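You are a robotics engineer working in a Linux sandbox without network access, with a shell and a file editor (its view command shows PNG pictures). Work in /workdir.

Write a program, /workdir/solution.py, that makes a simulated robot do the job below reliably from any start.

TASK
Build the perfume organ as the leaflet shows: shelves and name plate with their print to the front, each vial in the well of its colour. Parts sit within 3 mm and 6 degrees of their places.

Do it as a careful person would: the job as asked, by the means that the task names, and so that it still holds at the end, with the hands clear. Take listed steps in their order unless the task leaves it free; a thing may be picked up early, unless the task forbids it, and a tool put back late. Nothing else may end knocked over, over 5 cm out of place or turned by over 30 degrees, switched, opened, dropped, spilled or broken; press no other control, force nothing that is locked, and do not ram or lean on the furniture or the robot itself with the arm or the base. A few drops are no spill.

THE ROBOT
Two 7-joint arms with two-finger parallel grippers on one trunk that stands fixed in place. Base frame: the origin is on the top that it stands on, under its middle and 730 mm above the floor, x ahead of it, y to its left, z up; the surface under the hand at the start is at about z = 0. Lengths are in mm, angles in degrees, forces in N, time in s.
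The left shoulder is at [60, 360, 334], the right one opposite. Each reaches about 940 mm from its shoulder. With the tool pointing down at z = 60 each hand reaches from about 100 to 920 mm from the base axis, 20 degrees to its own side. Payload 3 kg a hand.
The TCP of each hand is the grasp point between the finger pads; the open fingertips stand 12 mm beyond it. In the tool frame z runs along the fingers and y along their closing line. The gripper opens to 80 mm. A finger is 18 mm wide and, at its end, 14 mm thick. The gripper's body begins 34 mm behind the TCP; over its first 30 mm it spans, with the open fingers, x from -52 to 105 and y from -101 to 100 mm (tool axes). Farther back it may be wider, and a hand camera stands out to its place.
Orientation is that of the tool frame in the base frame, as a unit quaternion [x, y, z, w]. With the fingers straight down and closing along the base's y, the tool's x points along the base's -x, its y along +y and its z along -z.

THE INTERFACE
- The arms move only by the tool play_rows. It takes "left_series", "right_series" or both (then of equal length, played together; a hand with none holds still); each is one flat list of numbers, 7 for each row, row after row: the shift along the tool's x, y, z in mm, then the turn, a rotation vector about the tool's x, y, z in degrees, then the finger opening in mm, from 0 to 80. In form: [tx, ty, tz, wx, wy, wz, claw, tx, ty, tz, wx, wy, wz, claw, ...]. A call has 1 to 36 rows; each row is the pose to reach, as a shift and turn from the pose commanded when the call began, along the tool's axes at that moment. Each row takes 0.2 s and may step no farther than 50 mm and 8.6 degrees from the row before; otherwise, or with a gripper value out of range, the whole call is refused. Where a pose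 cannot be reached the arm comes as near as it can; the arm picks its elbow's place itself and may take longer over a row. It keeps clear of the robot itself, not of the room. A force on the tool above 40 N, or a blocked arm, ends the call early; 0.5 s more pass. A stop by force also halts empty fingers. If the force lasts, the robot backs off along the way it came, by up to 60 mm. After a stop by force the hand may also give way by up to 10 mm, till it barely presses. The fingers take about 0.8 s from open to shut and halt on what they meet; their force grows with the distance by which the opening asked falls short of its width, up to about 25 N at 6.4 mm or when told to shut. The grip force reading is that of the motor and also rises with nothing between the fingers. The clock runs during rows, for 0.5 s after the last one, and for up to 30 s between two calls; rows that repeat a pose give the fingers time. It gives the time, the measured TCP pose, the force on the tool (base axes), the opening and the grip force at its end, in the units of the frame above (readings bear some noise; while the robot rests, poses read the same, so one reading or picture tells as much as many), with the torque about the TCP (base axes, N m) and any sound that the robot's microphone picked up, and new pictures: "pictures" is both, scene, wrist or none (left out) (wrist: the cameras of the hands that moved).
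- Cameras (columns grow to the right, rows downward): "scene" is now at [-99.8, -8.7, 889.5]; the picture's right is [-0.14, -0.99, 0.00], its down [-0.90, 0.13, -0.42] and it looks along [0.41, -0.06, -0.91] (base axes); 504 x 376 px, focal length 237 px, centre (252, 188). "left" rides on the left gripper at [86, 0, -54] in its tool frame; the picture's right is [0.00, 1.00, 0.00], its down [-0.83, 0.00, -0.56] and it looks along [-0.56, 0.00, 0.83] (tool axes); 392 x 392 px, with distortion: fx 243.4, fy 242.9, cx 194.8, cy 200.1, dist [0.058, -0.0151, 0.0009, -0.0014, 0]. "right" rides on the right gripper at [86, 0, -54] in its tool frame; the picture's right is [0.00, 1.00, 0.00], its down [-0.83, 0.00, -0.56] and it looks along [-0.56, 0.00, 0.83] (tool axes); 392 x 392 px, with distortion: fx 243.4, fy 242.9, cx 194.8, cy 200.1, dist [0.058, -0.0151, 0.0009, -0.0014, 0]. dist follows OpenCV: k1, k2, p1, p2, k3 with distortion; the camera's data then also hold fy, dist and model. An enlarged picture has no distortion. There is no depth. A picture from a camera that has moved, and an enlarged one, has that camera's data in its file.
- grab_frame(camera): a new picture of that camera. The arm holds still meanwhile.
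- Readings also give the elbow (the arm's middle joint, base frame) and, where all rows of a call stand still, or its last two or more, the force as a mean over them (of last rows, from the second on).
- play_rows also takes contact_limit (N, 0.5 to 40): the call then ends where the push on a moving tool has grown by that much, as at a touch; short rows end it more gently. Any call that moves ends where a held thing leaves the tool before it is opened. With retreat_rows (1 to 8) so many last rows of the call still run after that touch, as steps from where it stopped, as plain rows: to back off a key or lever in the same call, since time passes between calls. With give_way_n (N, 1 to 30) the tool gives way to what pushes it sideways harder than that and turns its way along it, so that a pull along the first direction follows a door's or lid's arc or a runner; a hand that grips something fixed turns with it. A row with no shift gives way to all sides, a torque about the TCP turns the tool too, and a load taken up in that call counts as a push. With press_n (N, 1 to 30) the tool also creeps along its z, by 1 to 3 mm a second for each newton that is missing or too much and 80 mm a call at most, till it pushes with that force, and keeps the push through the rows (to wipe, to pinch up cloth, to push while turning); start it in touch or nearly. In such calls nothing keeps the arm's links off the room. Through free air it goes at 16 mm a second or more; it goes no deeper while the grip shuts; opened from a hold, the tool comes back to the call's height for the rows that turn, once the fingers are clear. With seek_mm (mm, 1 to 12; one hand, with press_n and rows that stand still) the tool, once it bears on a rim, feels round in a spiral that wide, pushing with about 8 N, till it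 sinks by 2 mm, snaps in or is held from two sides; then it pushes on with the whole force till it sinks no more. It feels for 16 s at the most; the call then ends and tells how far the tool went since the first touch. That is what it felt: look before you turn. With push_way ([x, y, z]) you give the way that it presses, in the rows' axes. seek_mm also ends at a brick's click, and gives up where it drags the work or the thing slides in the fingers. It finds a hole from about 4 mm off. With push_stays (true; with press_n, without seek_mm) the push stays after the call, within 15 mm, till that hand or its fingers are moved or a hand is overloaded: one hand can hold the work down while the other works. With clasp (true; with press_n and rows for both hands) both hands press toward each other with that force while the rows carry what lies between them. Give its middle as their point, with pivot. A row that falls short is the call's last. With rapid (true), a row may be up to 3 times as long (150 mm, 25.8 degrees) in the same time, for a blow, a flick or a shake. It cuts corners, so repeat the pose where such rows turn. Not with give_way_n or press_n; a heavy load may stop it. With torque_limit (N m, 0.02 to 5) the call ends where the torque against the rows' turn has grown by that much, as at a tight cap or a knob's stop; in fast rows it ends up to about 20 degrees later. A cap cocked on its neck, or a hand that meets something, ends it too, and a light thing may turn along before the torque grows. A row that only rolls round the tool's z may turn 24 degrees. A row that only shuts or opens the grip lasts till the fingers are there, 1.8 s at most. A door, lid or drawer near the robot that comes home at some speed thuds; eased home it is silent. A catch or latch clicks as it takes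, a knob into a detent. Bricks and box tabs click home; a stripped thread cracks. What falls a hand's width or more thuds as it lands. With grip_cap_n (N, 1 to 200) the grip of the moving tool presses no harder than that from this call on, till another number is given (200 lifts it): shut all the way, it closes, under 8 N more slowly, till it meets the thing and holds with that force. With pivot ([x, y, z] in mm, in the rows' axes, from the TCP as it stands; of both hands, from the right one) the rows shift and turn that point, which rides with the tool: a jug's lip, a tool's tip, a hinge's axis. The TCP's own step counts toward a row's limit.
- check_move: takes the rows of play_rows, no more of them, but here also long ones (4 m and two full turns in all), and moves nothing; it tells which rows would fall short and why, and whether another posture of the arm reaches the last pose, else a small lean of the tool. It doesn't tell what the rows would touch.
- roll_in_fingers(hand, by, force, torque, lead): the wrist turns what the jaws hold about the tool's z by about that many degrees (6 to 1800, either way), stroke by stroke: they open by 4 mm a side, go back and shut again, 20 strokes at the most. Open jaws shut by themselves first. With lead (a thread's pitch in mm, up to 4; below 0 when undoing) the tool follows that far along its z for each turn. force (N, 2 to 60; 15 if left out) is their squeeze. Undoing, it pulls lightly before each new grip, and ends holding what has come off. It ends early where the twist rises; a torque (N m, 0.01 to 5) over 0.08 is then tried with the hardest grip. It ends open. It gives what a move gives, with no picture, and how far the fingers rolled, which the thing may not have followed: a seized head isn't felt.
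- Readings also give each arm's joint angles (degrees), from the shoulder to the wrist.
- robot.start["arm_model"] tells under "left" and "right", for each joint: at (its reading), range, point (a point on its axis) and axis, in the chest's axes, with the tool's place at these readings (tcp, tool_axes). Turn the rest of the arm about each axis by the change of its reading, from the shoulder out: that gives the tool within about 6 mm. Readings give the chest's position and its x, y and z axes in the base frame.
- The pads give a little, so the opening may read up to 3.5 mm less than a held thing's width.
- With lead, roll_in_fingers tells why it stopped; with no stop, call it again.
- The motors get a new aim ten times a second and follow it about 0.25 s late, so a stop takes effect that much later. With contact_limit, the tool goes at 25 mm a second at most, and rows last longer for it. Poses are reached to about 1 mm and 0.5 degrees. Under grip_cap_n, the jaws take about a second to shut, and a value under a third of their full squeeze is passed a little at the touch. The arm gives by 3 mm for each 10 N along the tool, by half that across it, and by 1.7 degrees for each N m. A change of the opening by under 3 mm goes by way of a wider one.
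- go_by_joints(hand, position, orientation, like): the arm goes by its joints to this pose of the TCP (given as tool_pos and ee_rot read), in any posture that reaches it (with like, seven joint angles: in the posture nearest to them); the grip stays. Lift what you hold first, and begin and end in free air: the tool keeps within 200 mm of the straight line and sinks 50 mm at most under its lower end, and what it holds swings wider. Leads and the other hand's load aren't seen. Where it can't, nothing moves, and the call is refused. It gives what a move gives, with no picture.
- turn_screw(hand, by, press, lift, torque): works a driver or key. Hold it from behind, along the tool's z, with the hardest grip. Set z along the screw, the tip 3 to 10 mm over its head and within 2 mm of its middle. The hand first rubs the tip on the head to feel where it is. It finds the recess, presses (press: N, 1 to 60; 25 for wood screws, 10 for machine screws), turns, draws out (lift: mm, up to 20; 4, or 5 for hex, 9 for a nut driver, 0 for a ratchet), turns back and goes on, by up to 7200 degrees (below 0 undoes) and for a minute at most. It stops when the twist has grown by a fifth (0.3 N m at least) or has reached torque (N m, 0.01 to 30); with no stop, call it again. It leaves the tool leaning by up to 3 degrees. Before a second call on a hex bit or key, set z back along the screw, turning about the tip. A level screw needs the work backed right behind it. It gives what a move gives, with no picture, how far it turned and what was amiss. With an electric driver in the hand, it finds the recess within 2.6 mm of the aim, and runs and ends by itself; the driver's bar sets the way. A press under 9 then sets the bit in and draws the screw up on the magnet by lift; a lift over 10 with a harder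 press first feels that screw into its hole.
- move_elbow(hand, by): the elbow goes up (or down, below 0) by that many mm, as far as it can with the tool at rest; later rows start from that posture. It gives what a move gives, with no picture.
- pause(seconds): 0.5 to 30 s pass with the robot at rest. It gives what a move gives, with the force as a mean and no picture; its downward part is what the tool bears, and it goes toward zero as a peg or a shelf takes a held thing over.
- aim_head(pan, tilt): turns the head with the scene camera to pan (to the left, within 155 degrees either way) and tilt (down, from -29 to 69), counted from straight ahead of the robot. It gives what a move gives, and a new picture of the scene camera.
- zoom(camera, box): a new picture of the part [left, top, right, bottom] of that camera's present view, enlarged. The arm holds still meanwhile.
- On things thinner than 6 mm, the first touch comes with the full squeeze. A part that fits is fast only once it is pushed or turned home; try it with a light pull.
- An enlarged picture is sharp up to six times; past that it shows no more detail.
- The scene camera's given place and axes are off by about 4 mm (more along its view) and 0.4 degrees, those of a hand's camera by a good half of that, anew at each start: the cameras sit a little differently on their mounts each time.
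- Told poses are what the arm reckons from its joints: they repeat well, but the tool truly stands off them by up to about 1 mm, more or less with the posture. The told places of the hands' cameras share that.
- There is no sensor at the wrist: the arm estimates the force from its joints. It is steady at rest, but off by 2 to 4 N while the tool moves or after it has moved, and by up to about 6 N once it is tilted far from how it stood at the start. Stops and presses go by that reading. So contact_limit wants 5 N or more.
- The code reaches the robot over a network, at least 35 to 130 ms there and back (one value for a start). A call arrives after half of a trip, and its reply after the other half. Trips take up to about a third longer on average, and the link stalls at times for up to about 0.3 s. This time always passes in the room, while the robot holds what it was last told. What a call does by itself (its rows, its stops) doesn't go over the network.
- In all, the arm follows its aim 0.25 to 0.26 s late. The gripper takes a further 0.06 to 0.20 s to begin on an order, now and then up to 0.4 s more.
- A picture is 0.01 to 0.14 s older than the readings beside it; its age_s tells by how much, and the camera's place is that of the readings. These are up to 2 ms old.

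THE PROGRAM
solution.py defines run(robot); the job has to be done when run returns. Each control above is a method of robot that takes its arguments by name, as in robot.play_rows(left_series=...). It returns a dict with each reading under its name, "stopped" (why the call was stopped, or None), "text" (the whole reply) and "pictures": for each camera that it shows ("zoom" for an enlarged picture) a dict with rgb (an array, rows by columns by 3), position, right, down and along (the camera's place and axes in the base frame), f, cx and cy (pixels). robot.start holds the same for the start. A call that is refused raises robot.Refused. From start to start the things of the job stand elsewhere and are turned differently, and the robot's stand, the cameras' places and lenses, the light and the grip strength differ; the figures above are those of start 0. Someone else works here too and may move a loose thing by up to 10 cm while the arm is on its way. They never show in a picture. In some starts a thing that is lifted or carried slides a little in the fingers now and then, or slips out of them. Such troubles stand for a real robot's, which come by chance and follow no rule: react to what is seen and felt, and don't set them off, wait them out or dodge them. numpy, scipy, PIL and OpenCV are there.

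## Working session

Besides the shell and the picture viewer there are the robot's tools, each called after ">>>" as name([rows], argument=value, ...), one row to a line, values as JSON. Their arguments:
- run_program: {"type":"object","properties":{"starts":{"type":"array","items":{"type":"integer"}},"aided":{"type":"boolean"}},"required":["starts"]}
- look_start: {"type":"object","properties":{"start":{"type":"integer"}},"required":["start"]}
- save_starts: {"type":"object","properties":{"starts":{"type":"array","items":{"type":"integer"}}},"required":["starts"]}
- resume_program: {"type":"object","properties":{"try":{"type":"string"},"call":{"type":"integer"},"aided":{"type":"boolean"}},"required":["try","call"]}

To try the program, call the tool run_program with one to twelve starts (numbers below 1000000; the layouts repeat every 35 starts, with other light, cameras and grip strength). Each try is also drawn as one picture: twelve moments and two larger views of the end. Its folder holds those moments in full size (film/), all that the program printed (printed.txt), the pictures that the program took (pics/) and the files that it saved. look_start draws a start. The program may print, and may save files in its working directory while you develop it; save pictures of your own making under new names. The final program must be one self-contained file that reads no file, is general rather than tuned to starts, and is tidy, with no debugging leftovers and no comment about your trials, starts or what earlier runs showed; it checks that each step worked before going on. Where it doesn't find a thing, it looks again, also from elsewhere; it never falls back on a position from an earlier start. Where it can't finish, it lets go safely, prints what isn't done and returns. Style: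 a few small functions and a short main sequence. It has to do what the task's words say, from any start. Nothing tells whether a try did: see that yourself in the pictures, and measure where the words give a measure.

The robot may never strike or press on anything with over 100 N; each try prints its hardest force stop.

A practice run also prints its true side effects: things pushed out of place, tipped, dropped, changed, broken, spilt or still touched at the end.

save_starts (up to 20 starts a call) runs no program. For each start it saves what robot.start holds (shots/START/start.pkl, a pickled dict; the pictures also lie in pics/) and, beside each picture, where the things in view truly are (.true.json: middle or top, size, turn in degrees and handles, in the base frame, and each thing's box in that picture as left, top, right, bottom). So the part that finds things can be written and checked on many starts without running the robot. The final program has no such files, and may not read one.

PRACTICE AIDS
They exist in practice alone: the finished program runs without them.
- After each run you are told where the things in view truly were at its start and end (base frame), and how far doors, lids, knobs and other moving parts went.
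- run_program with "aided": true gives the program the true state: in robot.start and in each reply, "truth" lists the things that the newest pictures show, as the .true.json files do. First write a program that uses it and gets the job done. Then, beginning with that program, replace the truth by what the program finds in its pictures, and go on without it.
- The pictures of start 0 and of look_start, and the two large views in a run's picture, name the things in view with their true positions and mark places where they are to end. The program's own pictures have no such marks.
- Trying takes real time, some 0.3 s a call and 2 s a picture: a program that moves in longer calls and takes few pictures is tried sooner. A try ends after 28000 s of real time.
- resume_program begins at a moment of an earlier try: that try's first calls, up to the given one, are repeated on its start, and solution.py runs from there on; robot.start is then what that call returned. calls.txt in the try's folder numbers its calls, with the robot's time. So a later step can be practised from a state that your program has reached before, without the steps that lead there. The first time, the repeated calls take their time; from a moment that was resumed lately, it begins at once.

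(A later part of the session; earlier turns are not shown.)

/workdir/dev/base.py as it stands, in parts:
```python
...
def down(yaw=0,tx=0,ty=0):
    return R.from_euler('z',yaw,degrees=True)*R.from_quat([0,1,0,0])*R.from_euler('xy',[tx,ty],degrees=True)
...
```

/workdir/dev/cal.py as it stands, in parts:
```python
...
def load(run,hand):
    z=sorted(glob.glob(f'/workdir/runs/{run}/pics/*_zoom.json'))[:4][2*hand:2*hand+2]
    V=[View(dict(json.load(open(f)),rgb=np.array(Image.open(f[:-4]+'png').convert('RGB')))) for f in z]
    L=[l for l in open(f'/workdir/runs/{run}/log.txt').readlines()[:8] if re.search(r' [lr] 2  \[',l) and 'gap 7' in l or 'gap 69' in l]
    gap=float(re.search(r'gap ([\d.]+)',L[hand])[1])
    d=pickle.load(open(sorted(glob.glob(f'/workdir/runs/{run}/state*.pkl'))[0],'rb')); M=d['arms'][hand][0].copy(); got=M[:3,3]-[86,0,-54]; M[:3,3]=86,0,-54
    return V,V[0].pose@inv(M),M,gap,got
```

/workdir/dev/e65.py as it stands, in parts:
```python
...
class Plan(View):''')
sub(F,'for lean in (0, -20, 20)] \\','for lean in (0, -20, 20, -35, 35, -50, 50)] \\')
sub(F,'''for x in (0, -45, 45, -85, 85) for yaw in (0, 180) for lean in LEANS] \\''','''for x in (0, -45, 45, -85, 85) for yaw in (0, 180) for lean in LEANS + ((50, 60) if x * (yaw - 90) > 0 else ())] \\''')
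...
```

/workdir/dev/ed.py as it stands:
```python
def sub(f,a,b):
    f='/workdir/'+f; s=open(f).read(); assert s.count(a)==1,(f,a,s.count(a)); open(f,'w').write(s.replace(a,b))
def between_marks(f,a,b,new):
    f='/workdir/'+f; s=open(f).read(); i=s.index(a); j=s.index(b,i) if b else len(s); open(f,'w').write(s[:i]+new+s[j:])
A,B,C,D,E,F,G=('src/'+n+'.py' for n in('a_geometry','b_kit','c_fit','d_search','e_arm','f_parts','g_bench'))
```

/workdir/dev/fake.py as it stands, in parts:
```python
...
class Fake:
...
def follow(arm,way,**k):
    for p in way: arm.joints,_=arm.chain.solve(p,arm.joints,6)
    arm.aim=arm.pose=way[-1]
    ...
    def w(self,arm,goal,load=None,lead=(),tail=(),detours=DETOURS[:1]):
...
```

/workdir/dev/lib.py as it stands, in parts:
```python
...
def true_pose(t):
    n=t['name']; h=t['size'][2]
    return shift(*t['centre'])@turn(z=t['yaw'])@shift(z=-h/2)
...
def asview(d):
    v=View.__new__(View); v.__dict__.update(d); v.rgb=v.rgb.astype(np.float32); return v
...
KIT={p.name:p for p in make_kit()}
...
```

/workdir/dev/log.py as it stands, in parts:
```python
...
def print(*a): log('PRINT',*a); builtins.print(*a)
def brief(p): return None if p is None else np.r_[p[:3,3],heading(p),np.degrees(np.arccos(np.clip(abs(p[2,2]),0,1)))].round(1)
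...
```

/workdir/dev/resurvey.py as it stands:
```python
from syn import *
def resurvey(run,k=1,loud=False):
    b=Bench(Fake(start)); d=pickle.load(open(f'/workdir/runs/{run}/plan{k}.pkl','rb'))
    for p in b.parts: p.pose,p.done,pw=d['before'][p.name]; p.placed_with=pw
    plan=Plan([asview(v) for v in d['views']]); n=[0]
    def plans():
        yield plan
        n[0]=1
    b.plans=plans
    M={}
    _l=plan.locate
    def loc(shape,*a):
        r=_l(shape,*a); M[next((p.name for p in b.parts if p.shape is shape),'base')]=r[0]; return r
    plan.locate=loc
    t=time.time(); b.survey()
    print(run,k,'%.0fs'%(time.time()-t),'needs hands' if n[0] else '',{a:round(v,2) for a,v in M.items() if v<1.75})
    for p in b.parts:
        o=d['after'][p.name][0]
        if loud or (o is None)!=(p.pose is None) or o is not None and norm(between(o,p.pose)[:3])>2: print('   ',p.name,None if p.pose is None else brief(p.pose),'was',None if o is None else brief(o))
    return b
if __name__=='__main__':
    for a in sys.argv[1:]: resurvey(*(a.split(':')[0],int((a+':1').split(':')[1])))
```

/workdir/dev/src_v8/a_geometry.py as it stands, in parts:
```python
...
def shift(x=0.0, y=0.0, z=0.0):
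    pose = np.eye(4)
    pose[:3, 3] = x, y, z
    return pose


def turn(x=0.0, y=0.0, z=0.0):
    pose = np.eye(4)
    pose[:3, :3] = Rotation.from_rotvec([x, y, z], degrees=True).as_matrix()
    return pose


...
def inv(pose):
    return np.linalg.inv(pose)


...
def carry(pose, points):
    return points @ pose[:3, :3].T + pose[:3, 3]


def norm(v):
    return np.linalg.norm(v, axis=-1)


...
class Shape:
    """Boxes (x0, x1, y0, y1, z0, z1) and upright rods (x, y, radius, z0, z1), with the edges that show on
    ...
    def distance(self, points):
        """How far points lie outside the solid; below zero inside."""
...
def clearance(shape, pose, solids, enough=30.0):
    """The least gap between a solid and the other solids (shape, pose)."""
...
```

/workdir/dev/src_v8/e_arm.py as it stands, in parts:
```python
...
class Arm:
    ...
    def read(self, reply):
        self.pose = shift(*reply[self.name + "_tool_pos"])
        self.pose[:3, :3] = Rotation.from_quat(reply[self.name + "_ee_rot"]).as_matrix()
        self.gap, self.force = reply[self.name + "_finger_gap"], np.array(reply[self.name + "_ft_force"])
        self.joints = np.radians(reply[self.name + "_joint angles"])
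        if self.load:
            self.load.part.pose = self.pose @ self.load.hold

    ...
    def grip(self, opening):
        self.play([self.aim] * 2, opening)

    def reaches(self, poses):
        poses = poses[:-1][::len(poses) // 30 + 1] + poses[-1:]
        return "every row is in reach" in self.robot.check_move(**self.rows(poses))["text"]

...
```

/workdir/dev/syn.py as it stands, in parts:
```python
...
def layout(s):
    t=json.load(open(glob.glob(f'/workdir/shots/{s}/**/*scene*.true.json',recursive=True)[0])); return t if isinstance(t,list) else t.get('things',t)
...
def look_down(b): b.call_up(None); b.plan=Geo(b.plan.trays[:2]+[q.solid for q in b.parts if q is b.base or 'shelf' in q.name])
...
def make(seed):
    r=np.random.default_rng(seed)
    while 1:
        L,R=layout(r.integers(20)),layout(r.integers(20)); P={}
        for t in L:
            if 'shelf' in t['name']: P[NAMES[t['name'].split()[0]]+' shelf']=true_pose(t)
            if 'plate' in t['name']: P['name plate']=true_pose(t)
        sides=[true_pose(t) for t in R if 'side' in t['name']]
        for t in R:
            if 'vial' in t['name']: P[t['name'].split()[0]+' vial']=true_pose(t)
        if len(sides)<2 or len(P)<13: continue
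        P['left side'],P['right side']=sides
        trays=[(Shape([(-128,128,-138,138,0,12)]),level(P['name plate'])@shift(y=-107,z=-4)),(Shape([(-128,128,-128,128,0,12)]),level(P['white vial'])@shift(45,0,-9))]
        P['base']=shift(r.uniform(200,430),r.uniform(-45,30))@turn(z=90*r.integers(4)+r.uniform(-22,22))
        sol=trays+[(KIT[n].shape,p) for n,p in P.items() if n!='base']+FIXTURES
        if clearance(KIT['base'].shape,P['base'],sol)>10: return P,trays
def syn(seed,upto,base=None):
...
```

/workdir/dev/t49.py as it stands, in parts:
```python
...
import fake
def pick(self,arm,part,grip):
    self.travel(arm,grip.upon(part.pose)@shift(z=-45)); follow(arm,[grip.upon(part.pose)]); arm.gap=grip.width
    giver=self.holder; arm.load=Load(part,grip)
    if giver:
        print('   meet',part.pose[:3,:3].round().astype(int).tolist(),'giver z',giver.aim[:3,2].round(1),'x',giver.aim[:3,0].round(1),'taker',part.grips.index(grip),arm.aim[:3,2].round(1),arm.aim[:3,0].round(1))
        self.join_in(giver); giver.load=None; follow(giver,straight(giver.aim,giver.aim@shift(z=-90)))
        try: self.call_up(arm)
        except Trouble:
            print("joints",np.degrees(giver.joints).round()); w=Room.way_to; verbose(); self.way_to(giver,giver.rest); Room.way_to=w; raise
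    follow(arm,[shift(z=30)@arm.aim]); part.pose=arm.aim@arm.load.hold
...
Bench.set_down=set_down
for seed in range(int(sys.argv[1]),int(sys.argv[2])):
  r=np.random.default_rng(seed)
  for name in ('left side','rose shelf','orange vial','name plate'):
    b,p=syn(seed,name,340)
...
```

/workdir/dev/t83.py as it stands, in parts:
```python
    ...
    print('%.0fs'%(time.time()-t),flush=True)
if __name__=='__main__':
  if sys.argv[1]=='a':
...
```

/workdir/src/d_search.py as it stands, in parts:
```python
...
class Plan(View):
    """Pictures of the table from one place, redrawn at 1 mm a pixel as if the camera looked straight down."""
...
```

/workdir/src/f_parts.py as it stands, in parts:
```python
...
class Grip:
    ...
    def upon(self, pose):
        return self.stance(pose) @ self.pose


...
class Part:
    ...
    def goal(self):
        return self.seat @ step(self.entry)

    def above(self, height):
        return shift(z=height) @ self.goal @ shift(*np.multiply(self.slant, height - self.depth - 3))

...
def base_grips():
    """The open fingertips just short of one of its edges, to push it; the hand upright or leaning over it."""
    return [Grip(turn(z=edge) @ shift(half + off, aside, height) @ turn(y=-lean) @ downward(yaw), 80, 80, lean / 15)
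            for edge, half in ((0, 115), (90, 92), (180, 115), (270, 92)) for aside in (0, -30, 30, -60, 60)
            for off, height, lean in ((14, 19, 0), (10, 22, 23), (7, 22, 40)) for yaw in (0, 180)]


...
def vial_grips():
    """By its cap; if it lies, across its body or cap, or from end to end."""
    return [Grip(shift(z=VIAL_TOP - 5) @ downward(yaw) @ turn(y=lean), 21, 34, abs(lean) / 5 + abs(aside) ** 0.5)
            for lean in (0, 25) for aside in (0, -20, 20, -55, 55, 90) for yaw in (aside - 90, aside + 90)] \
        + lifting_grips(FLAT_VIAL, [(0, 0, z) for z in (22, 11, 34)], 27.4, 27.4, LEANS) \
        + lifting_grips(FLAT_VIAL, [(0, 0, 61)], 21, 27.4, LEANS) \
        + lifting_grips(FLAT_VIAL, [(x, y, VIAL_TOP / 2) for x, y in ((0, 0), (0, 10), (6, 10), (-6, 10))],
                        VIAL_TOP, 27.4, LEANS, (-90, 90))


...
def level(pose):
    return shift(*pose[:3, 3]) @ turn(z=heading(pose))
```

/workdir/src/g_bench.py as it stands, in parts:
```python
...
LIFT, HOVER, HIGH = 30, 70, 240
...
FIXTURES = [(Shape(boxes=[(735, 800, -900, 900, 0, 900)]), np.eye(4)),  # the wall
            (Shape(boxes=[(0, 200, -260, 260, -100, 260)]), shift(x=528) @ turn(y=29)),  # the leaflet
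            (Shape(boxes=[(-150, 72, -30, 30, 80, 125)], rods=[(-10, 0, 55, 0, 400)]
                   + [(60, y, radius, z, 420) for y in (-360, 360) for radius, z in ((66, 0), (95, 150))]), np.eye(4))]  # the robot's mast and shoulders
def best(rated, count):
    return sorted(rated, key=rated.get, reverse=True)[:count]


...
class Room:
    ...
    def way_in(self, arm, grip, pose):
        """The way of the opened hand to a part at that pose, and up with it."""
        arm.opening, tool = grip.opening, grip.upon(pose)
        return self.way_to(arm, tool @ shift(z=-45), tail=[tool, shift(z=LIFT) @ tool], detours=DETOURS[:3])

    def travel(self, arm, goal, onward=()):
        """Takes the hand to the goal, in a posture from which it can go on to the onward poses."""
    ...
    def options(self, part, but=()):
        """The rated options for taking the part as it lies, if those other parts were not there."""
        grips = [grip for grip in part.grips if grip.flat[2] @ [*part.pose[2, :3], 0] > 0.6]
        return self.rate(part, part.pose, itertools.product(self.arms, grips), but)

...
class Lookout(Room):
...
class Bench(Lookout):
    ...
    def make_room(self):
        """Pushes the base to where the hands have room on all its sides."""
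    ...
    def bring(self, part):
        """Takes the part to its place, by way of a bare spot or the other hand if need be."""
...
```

```bash
cd /workdir/dev; export OMP_NUM_THREADS=1 OPENBLAS_NUM_THREADS=1; cat > t89.py <<'E'
from syn import *
import fake,syn as S
LD=Lookout.look_down
src=open('t49.py').read(); exec(src[src.index('def pick'):src.index('for seed in')].replace("print('   meet'","0 and print('   meet'"))
OUT=[]
def pick(self,arm,part,grip,_p=Bench.pick):
    OUT.append(arm.name[0]+str(part.grips.index(grip))); _p(self,arm,part,grip)
Bench.pick=pick
def set_down(self,arm,spot):
    self.travel(arm,shift(z=HOVER)@spot@arm.load.grip.pose); follow(arm,[spot@arm.load.grip.pose@shift(z=-30)]); arm.load.part.pose=spot; arm.load=None; OUT.append('down(%d,%d)'%tuple(spot[:2,3]))
Bench.set_down=set_down
def put(self,arm):
    p=arm.load.part; self.travel(arm,p.above(HOVER)@arm.load.grip.pose); follow(arm,[p.goal@arm.load.grip.pose@shift(z=-30)]); arm.load=None; p.pose=p.seat; p.done=p.placed_with=True
Bench.put=put
Bench.survey=lambda s:s.look_down()
def make(seed):
    r=np.random.default_rng(seed); U=r.uniform; L0=layout(2)
    ref={t['name'].split()[0]+' vial':true_pose(t) for t in L0 if 'vial' in t['name']}; ref['left side'],ref['right side']=[true_pose(t) for t in L0 if 'side' in t['name']]
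    W=inv(ref['white vial'])
    while 1:
        lt=shift(381+U(-55,5),265+U(-20,90))@turn(z=-90+U(-10,10)); w=shift(360+U(-60,35),-250+U(-20,45),9)@turn(z=-90+U(-26,15))
        P={n:w@W@p for n,p in ref.items()}; P['name plate']=lt@shift(0,107,4)
        trays=[(Shape([(-128,128,-138,138,0,12)]),lt),(Shape([(-128,128,-128,128,0,12)]),level(w)@shift(45,0,-9))]
        P['base']=shift(U(185,420),U(-45,60))@turn(z=90*r.integers(4)+U(-20,20))
        if clearance(KIT['base'].shape,P['base'],trays+FIXTURES)<10 or clearance(*trays[1],FIXTURES[2:])<5: continue
        for n,y,c in (('rose',37,.35),('teal',-33,.3),('cream',-103,1)):
            for k in range(200):
                q=lt@shift(0,y)
                if r.random()<c:
                    q=shift(U(-100,30),U(-200,110) if r.random()<.4 else U(0,90))@q@turn(z=U(-60,60)*r.random()+180*r.integers(2))
                q[2,3]=11.5 if trays[0][0].distance(carry(inv(lt),q[:3,3][None]*[1,1,0]+[0,0,6]))[0]<0 else 0
                if q[2,3]==0 and clearance(KIT['rose shelf'].shape,q,trays[:1])<2: q[2,3]=11.5
                flat=q.copy(); flat[2,3]=8
                if clearance(KIT['rose shelf'].shape,flat,[(KIT[m].shape,p) for m,p in P.items()]+FIXTURES+trays[1:])>12: P[n+' shelf']=q; break
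        if len(P)==16: return P,trays
S.make=make
def trial(seed,loud=False,upto=None):
    b,_=syn(seed,'left side'); t=time.time(); told=[]; x0=brief(b.base.pose)[[0,1,3]].round().tolist()
    for p in b.parts[1:]:
        if p.name==upto: return b,p
        at=brief(p.pose)[[0,1,3]].round().tolist(); OUT.clear()
        for k in range(3):
            try: b.make_room(); [setattr(q,'pose',q.seat) for q in b.parts[1:] if q.done]; b.bring(p); break
            except Trouble as e: OUT.append('!'+str(e)[:14])
        if len(OUT)>1: told.append(f'{p.name} {at} '+' '.join(OUT))
        if not p.done: told.append('FAIL'); break
    print(seed,'%.0fs'%(time.time()-t),'base',x0,'->',brief(b.base.pose)[[0,1]].round().tolist(),'; '.join(told),flush=True)
if __name__=='__main__':
    for seed in range(int(sys.argv[1]),int(sys.argv[2])): trial(seed)
E
timeout 400 python3 t89.py 0 20 > /tmp/a.txt 2>&1 & timeout 400 python3 t89.py 20 40 > /tmp/b.txt 2>&1; wait; cut -c1-420 /tmp/a.txt /tmp/b.txt
```

```text
0 78s base [321.0, -14.0, -102.0] -> [376.0, -14.0] cream shelf [253.0, 372.0, -103.0] l38 down(222,50) l0; purple vial [251.0, -280.0, -112.0] l12 down(246,0) l1
1 77s base [216.0, -3.0, 168.0] -> [328.0, -3.0] teal shelf [259.0, 353.0, 58.0] l33 down(342,250) r2
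2 57s base [229.0, -39.0, -174.0] -> [339.0, -39.0] teal shelf [265.0, 312.0, -68.0] r2 down(270,100) l0; green vial [237.0, -235.0, -86.0] l18 down(342,100) l0; pink vial [377.0, -170.0, -86.0] l10 down(342,100) l0; purple vial [240.0, -290.0, -86.0] l22 down(342,100) l0
20 366s base [376.0, -44.0, 173.0] -> [376.0, -44.0] teal shelf [280.0, 364.0, -126.0] r1 down(390,100) l0; purple vial [242.0, -330.0, -83.0] !no hand can mo !no hand can mo !no hand can mo; FAIL
```

```bash
cd /workdir/dev; export OMP_NUM_THREADS=1 OPENBLAS_NUM_THREADS=1; cat > e69.py <<'E'
from ed import *
sub(F,'for lean in (0, 25) for aside in (0, -20, 20, -55, 55, 90)','for lean in (0, 25, 45) for aside in (0, -20, 20, -55, 55, 90)')
E
python3 e69.py; cat > t90.py <<'E'
from t89 import *
def static(seed):
    b,_=syn(seed,'left side'); b.base.pose[0,3]=max(b.base.pose[0,3],340-40*b.base.pose[1,0]-44); out=[]
    for p in b.parts[1:]:
        near=min(norm((carry(p.pose,p.shape.middle)-a.shoulder)[:2]) for a in b.arms)
        if near<250:
            here=b.options(p); ok=None
            for a,g in best(here,10):
                if S.reaches(a,[g.upon(p.pose)]) and b.way_in(a,g,p.pose): ok=a.name[0]+str(p.grips.index(g)),round(here[a,g]); break
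            if not ok: out.append(f'{p.name} {brief(p.pose)[[0,1,3]].round().tolist()} r{near:.0f} n{len(here)}')
        p.pose=p.seat
    print(seed,out,flush=True)
if __name__=='__main__':
    for seed in range(int(sys.argv[1]),int(sys.argv[2])): static(seed)
E
timeout 200 python3 t90.py 0 40 > /tmp/a.txt 2>&1 & timeout 200 python3 t90.py 40 80 > /tmp/b.txt 2>&1; wait; cat /tmp/a.txt /tmp/b.txt | wc -l; cat /tmp/a.txt /tmp/b.txt | grep -v '\[\]$' | cut -c1-300
```

```text
80
5 ['cream shelf [176.0, 347.0, -92.0] r116 n0']
12 ['cream shelf [168.0, 407.0, 114.0] r118 n1', 'purple vial [265.0, -321.0, -84.0] r208 n19']
14 ['cream shelf [162.0, 370.0, 89.0] r102 n0']
22 ['purple vial [266.0, -319.0, -83.0] r210 n19']
33 ['cream shelf [218.0, 362.0, 62.0] r158 n0']
35 ['purple vial [276.0, -314.0, -81.0] r221 n20']
36 ['cream shelf [174.0, 368.0, -86.0] r114 n1']
49 ['cream shelf [161.0, 405.0, -62.0] r110 n1']
52 ['cream shelf [149.0, 295.0, -121.0] r110 n1']
57 ['cream shelf [169.0, 306.0, -106.0] r122 n1']
58 ['cream shelf [172.0, 404.0, -68.0] r121 n1']
76 ['cream shelf [183.0, 369.0, 122.0] r123 n0']
```

```bash
cd /workdir/dev; export OMP_NUM_THREADS=1 OPENBLAS_NUM_THREADS=1; cat > e70.py <<'E'
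from ed import *
sub(F,'for lean in (0, -20, 20, -35, 35, -50, 50)] \\','for lean in (0, -20, 20, 35, 50)] \\')
sub(F,'(7, 22, 40)','(8, 22, 40)')
E
python3 e70.py; cat > t91.py <<'E'
from resurvey import *
b=resurvey('047_start21',1,True)
cv2.imwrite('m.png',np.clip(Plan([asview(v) for v in pickle.load(open('/workdir/runs/047_start21/plan1.pkl','rb'))['views']]).rgb,0,255).astype(np.uint8)[...,::-1])
E
timeout 280 python3 t91.py > /tmp/a.txt 2>&1 & timeout 280 python3 resurvey.py 047_start46:1 047_start22:1 > /tmp/b.txt 2>&1; wait; sed 's/np.float64//g' /tmp/a.txt /tmp/b.txt | cut -c1-600
```

```text
047_start21 1 71s needs hands {'base': (1.65), 'right side': (1.73), 'white vial': (1.23), 'black vial': (1.71)}
    base [398.88   2.65   4.29 -92.68   0.     0.  ] was None
    left side [ 382.02 -368.3     3.08  -95.06    0.54   -0.13] was None
    right side [ 376.65 -413.64    4.39  -95.21    0.17   -0.13] was None
    cream shelf [246.82 357.74   8.84 161.11  -2.91   6.9 ] was None
    rose shelf [416.18 324.65   7.97 -90.83   0.57   2.1 ] was None
    teal shelf [189.27 144.14   7.99  90.14   1.15   0.25] was None
    yellow vial [ 395.39 -209.42    8.74  -90.     -0.5     0.08] was None
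    orange vial [ 458.62 -326.4     7.9   -90.      0.14    0.23] was None
    green vial [ 318.78 -258.08    8.18  -90.      0.14    0.48] was None
    pink vial [ 468.33 -215.96    8.24  -90.     -0.06   -0.01] was None
    purple vial [ 314.21 -313.43    7.78  -90.      0.37    0.54] was None
    white vial [ 52.56 259.28  14.05 -90.     0.62   0.15] was None
    black vial [ 462.27 -270.82    8.61  -90.     -0.75    0.34] was None
    red vial [ 324.08 -203.14    7.88  -90.      0.3     0.19] was None
    blue vial [ 386.03 -319.78    7.99  -90.     -0.2     0.58] was None
    name plate [498.31 277.95   3.76 -89.63   1.79   0.67] was None
047_start46 1 25s  {'left side': (1.72), 'right side': (1.69)}
    left side [ 364.55 -380.68    3.17  -88.06   -0.77   -0.5 ] was [ 369.1  -338.3     3.86  -86.91    0.37   -0.3 ]
    right side [ 363.6  -335.88    1.75  -87.98   -0.71   -0.47] was [ 371.87 -384.03    3.46  -87.1     0.6    -0.21]
    white vial [ 359.91 -233.91    7.69  -90.      0.3    -0.38] was [ 359.67 -244.34    9.24  -89.99   -0.49   -2.12]
    black vial [ 426.86 -228.82    8.37  -90.02   -2.61    1.01] was [ 434.77 -231.84    8.44  -90.     -0.23   -1.59]
047_start22 1 119s needs hands {'cream shelf': (1.48)}
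    cream shelf [584.91 308.43  28.02  13.38  95.62  -0.32] was [ 622.56  297.22   23.14   11.33 -179.38   -0.03]
```

View /workdir/dev/m.png

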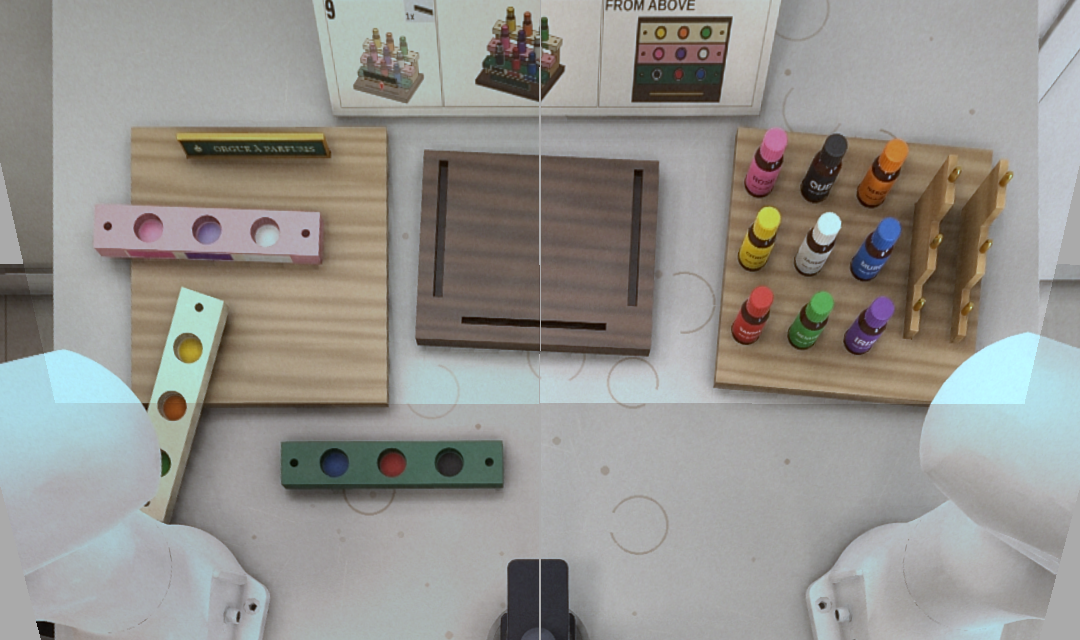

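```bash
cd /workdir; wc -l src/*.py; cat src/d_search.py
```

```text
  161 src/a_geometry.py
   78 src/b_kit.py
  149 src/c_fit.py
  146 src/d_search.py
  197 src/e_arm.py
  181 src/f_parts.py
  585 src/g_bench.py
 1497 total


# ---------------------------------------------------------------- searching the table for a part

FAR, NEAR, WIDE = 660, 20, 540
SURE = 1.55  # the merit from which a pose is beyond doubt


def to_lab(rgb):
    return cv2.cvtColor(np.clip(rgb / 255, 0, 1).astype(np.float32), cv2.COLOR_RGB2Lab)


def tint(lab):
    """Colours in a space where shade changes the first number alone."""
    light = lab[..., :1] + 16
    return np.concatenate([30 * np.log(light), 70 * lab[..., 1:] / light], -1)


def tint_of(colour):
    return tint(np.array(COLOURS[colour], float))


def brighter(rgb):
    """The brighter pixels, most of which show the grey table."""
    return rgb[np.argsort(rgb.sum(1))[int(0.4 * len(rgb)):]]


class Plan(View):
    """Pictures of the table from one place, redrawn at 1 mm a pixel as if the camera looked straight down."""

    def __init__(self, views):
        x, y, z = views[0].eye
        super().__init__(dict(rgb=np.full((FAR - NEAR, 2 * WIDE, 3), 170.0), position=(x, y, z), right=(0, -1, 0),
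                              down=(-1, 0, 0), along=(0, 0, -1), f=z, cx=WIDE - y, cy=FAR - x))
        rows, columns = np.indices(self.rgb.shape[:2]) + 0.5
        table = np.dstack([FAR - rows, WIDE - columns, 0 * rows])
        shown = [view.shows(view.pixels(table), 1) for view in views]
        pieces = [sample(view.rgb, view.pixels(table))[where] for view, where in zip(views, shown)]
        cast = np.median(np.vstack([brighter(rgb) for rgb in pieces]), axis=0)
        for where, rgb in zip(shown, pieces):
            balanced = brighter(rgb) / cast
            grey = np.vstack([[1, 1, 1], balanced[np.ptp(balanced, axis=1) < 0.2 * balanced.max(1)]])
            self.rgb[where] = rgb * 170 / cast / np.median(grey, axis=0)
        self.grid = table[70::3, 40:-40:3].reshape(-1, 3)
        self.tints = tint(to_lab(cv2.GaussianBlur(self.rgb, (0, 0), 1.0)))
        slopes = cv2.Sobel(self.tints, -1, 1, 0) + 1j * cv2.Sobel(self.tints, -1, 0, 1)
        twice = (slopes ** 2).sum(2)
        twice /= np.abs(twice) + 50
        self.grain = cv2.GaussianBlur(np.dstack([twice.real, twice.imag]).astype(np.float32), (0, 0), 1.5)

    def bare(self, points, height=0.0):
        """Whether the bare table, or a bare tray at its height, shows at all these points."""
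        pixels = self.pixels(points * [1, 1, 0] + [0, 0, height])
        off = np.abs(sample(self.tints, pixels) - tint_of("tray" if height else "table")).max(1) > 6.5
        return self.shows(pixels).all() and off.mean() < (0.01 if height else 0.04)

    def colour_match(self, spots, pose, moves):
        """How well the spots that face the camera have their colours and not a tray's (0 to 1), for each shift of the pose."""
        points, normals = carry(pose, spots[:, :3]) + moves[:, None], spots[:, 3:6] @ pose[:3, :3].T
        facing = np.clip(4 * unit(self.eye - points[:, 0]) @ normals.T - 0.4, 0, 1)
        expected = tint(spots[:, 6:]) - np.outer(1 - np.clip(normals[:, 2], 0, 1), [10, 0, 0])
        seen, hue = sample(self.tints, self.pixels(points)), expected * [0, 1, 1]
        paler = np.clip(((seen - expected) * hue).sum(2) / ((hue ** 2).sum(1) + 1), -0.22, 0.1)
        miss = ((seen - expected - paler[..., None] * hue) ** 2).sum(2)
        off_tray, off_own = (norm((seen - colour)[..., 1:]) for colour in (tint_of("tray"), expected))
        match = np.where(off_tray < np.minimum(off_own, 4.5), 0.3, 1) / (1 + miss / 80)
        return (facing * match).sum(1) / (facing.sum(1) + 1e-6)

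    def edge_match(self, edges, pose, moves):
        """How well level edges lie along the picture's edges (-1 to 1), for each shift of the pose."""
        x, y, _ = (edges[:, 3:] @ pose[:3, :3].T).T
        grain = sample(self.grain, self.pixels(carry(pose, edges[:, :3]) + moves[:, None]))
        return (grain * np.c_[x * x - y * y, -2 * x * y]).sum(2).mean(1)

    def guesses(self, shape, rest):
        """Scores and likely poses of a solid that lies in the resting pose, somewhere and somehow turned."""
        on_top = lambda rows: in_sight(carry(rest, rows[:, :3]) + [0, 0, 5], np.array([0, 0, 3000.0]), [(shape, rest)])
        edges = shape.outline(carry(inv(rest), np.array([1, 0, 3000.0])))
        edges = edges[(np.abs(edges[:, 3:] @ rest[2, :3]) < 0.5) & on_top(edges)]
        spots = shape.spots[on_top(shape.spots)]
        anchor = spots[[np.argmax(spots[:, :3] @ rest[2, :3] + 1000 * spots[:, 3:6] @ rest[2, :3])]]
        edges, spots = (rows[np.linspace(0, len(rows) - 1, min(48, len(rows))).astype(int)] for rows in (edges, spots))
        rest = shift(*-carry(rest, anchor[0, :3])[:2]) @ rest
        match = np.hstack([self.colour_match(anchor, rest, some) for some in np.array_split(self.grid, 4)])
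        moves = self.grid[np.argsort(-match)[:np.clip((match > 0.55).sum(), 200, 12000)]]
        for yaw in range(0, 360, 3) if len(shape.boxes) or rest[2, 2] < 0.9 else [-90]:
            pose = turn(z=yaw) @ rest
            colour = self.colour_match(spots, pose, moves)
            keep = np.argsort(-colour)[:len(moves) // 3]
            score = colour[keep] + self.edge_match(edges, pose, moves[keep])
            yield from ((score[k], shift(*moves[keep[k]]) @ pose) for k in np.argsort(-score)[:40])

    def judge(self, shape, guess, doubt, solids):
        """A merit and the fitted pose. The merit is 0 unless edges and colours show, and no like solid shows there."""
        pose, share = fit(shape, guess, [self], doubt, solids)
        share *= min(1, len(telling_edges(shape, pose, self, solids)[0]) / 60)
        spots = spots_in_sight(shape, pose, self, solids)
        colour = self.colour_match(spots, pose, np.zeros((1, 3)))[0] if len(spots) else 0
        likes = [pose] + [place for other, place in solids if np.array_equal(other.corners, shape.corners)]
        middles = self.pixels(np.array([carry(place, shape.middle) for place in likes]))
        shown = share > 0.5 and colour > 0.35 and (norm(middles[1:] - middles[0]) > 15).all()
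        return shown * (share + colour + hue_match(shape, pose, [self], solids)), pose

    def search(self, shape, rest, doubt, solids, mirages):
        """Judges the likeliest poses of a solid, neither in other solids nor in the air; more of them while in doubt."""
        tried, count = [], 30
        for _, guess in sorted(self.guesses(shape, rest), key=lambda g: -g[0])[:1500]:
            inside = carry(guess, shape.blocks.mean(2))
            if len(tried) < count and all(norm(between(guess, other)) > 10 for other in tried) \
                    and all(other.distance(carry(inv(pose), inside)).min() > 1 for other, pose in solids):
                tried.append(guess)
                merit, pose = self.judge(shape, guess, doubt, solids)
                merit *= 0.7 ** sum(norm(between(pose, mirage)[:6 if len(shape.boxes) else 5]) < 15 for mirage in mirages)
                aloft = carry(pose, shape.corners)[:, 2].min() > 35
                if -6 < clearance(shape, pose, solids) < (10 if aloft else np.inf):
                    count = 8 if merit > SURE else count
                    yield merit, pose

    def locate(self, shape, rests, doubt, solids, before=None, mirages=()):
        """The best merit and pose of a solid. The pose it had before stands unless another fits clearly better;
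        the resting poses after the first count only where that one leaves doubt."""
        found = [(0 if before is None else 1.12 * self.judge(shape, before, spread(3, 1), solids)[0], before),
                 *self.search(shape, rests[0], doubt, solids, mirages)]
        for rest in rests[1:] if max(merit for merit, _ in found) < SURE else ():
            wider = spread(5, (9, 5, 3)) if abs(rest[2, 2]) < 0.5 else doubt + spread((0, 0, 6), 0)
            found += self.search(shape, rest, wider, solids, mirages)
        return max(found, key=lambda judged: judged[0])


def spots_in_sight(shape, pose, view, solids):
    points, normals = carry(pose, shape.spots[:, :3]), shape.spots[:, 3:6] @ pose[:3, :3].T
    facing = (unit(view.eye - points) * normals).sum(1) > 0.2
    return shape.spots[facing & view.shows(view.pixels(points))
                       & in_sight(points + 5.5 * normals, view.eye, [(shape, pose), *solids])]


def hue_match(shape, pose, views, solids):
    """How far the hues differ from spot to spot as they should; glare and a colour cast do not change its sign."""
    matches = []
    for view in views:
        spots = spots_in_sight(shape, pose, view, solids)
        if len(spots):
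            pixels = view.pixels(carry(pose, spots[:, :3]))[:, None] + [[0, 0], [1, 0], [-1, 0], [0, 1], [0, -1]]
            seen, meant = (v[:, 1:] - v[:, 1:].mean(0) for v in (tint(to_lab(sample(view.rgb, pixels)).mean(1)), tint(spots[:, 6:])))
            matches.append((seen * meant).sum() / ((meant ** 2).sum() + 2000))
    return np.mean(matches or [0])
```

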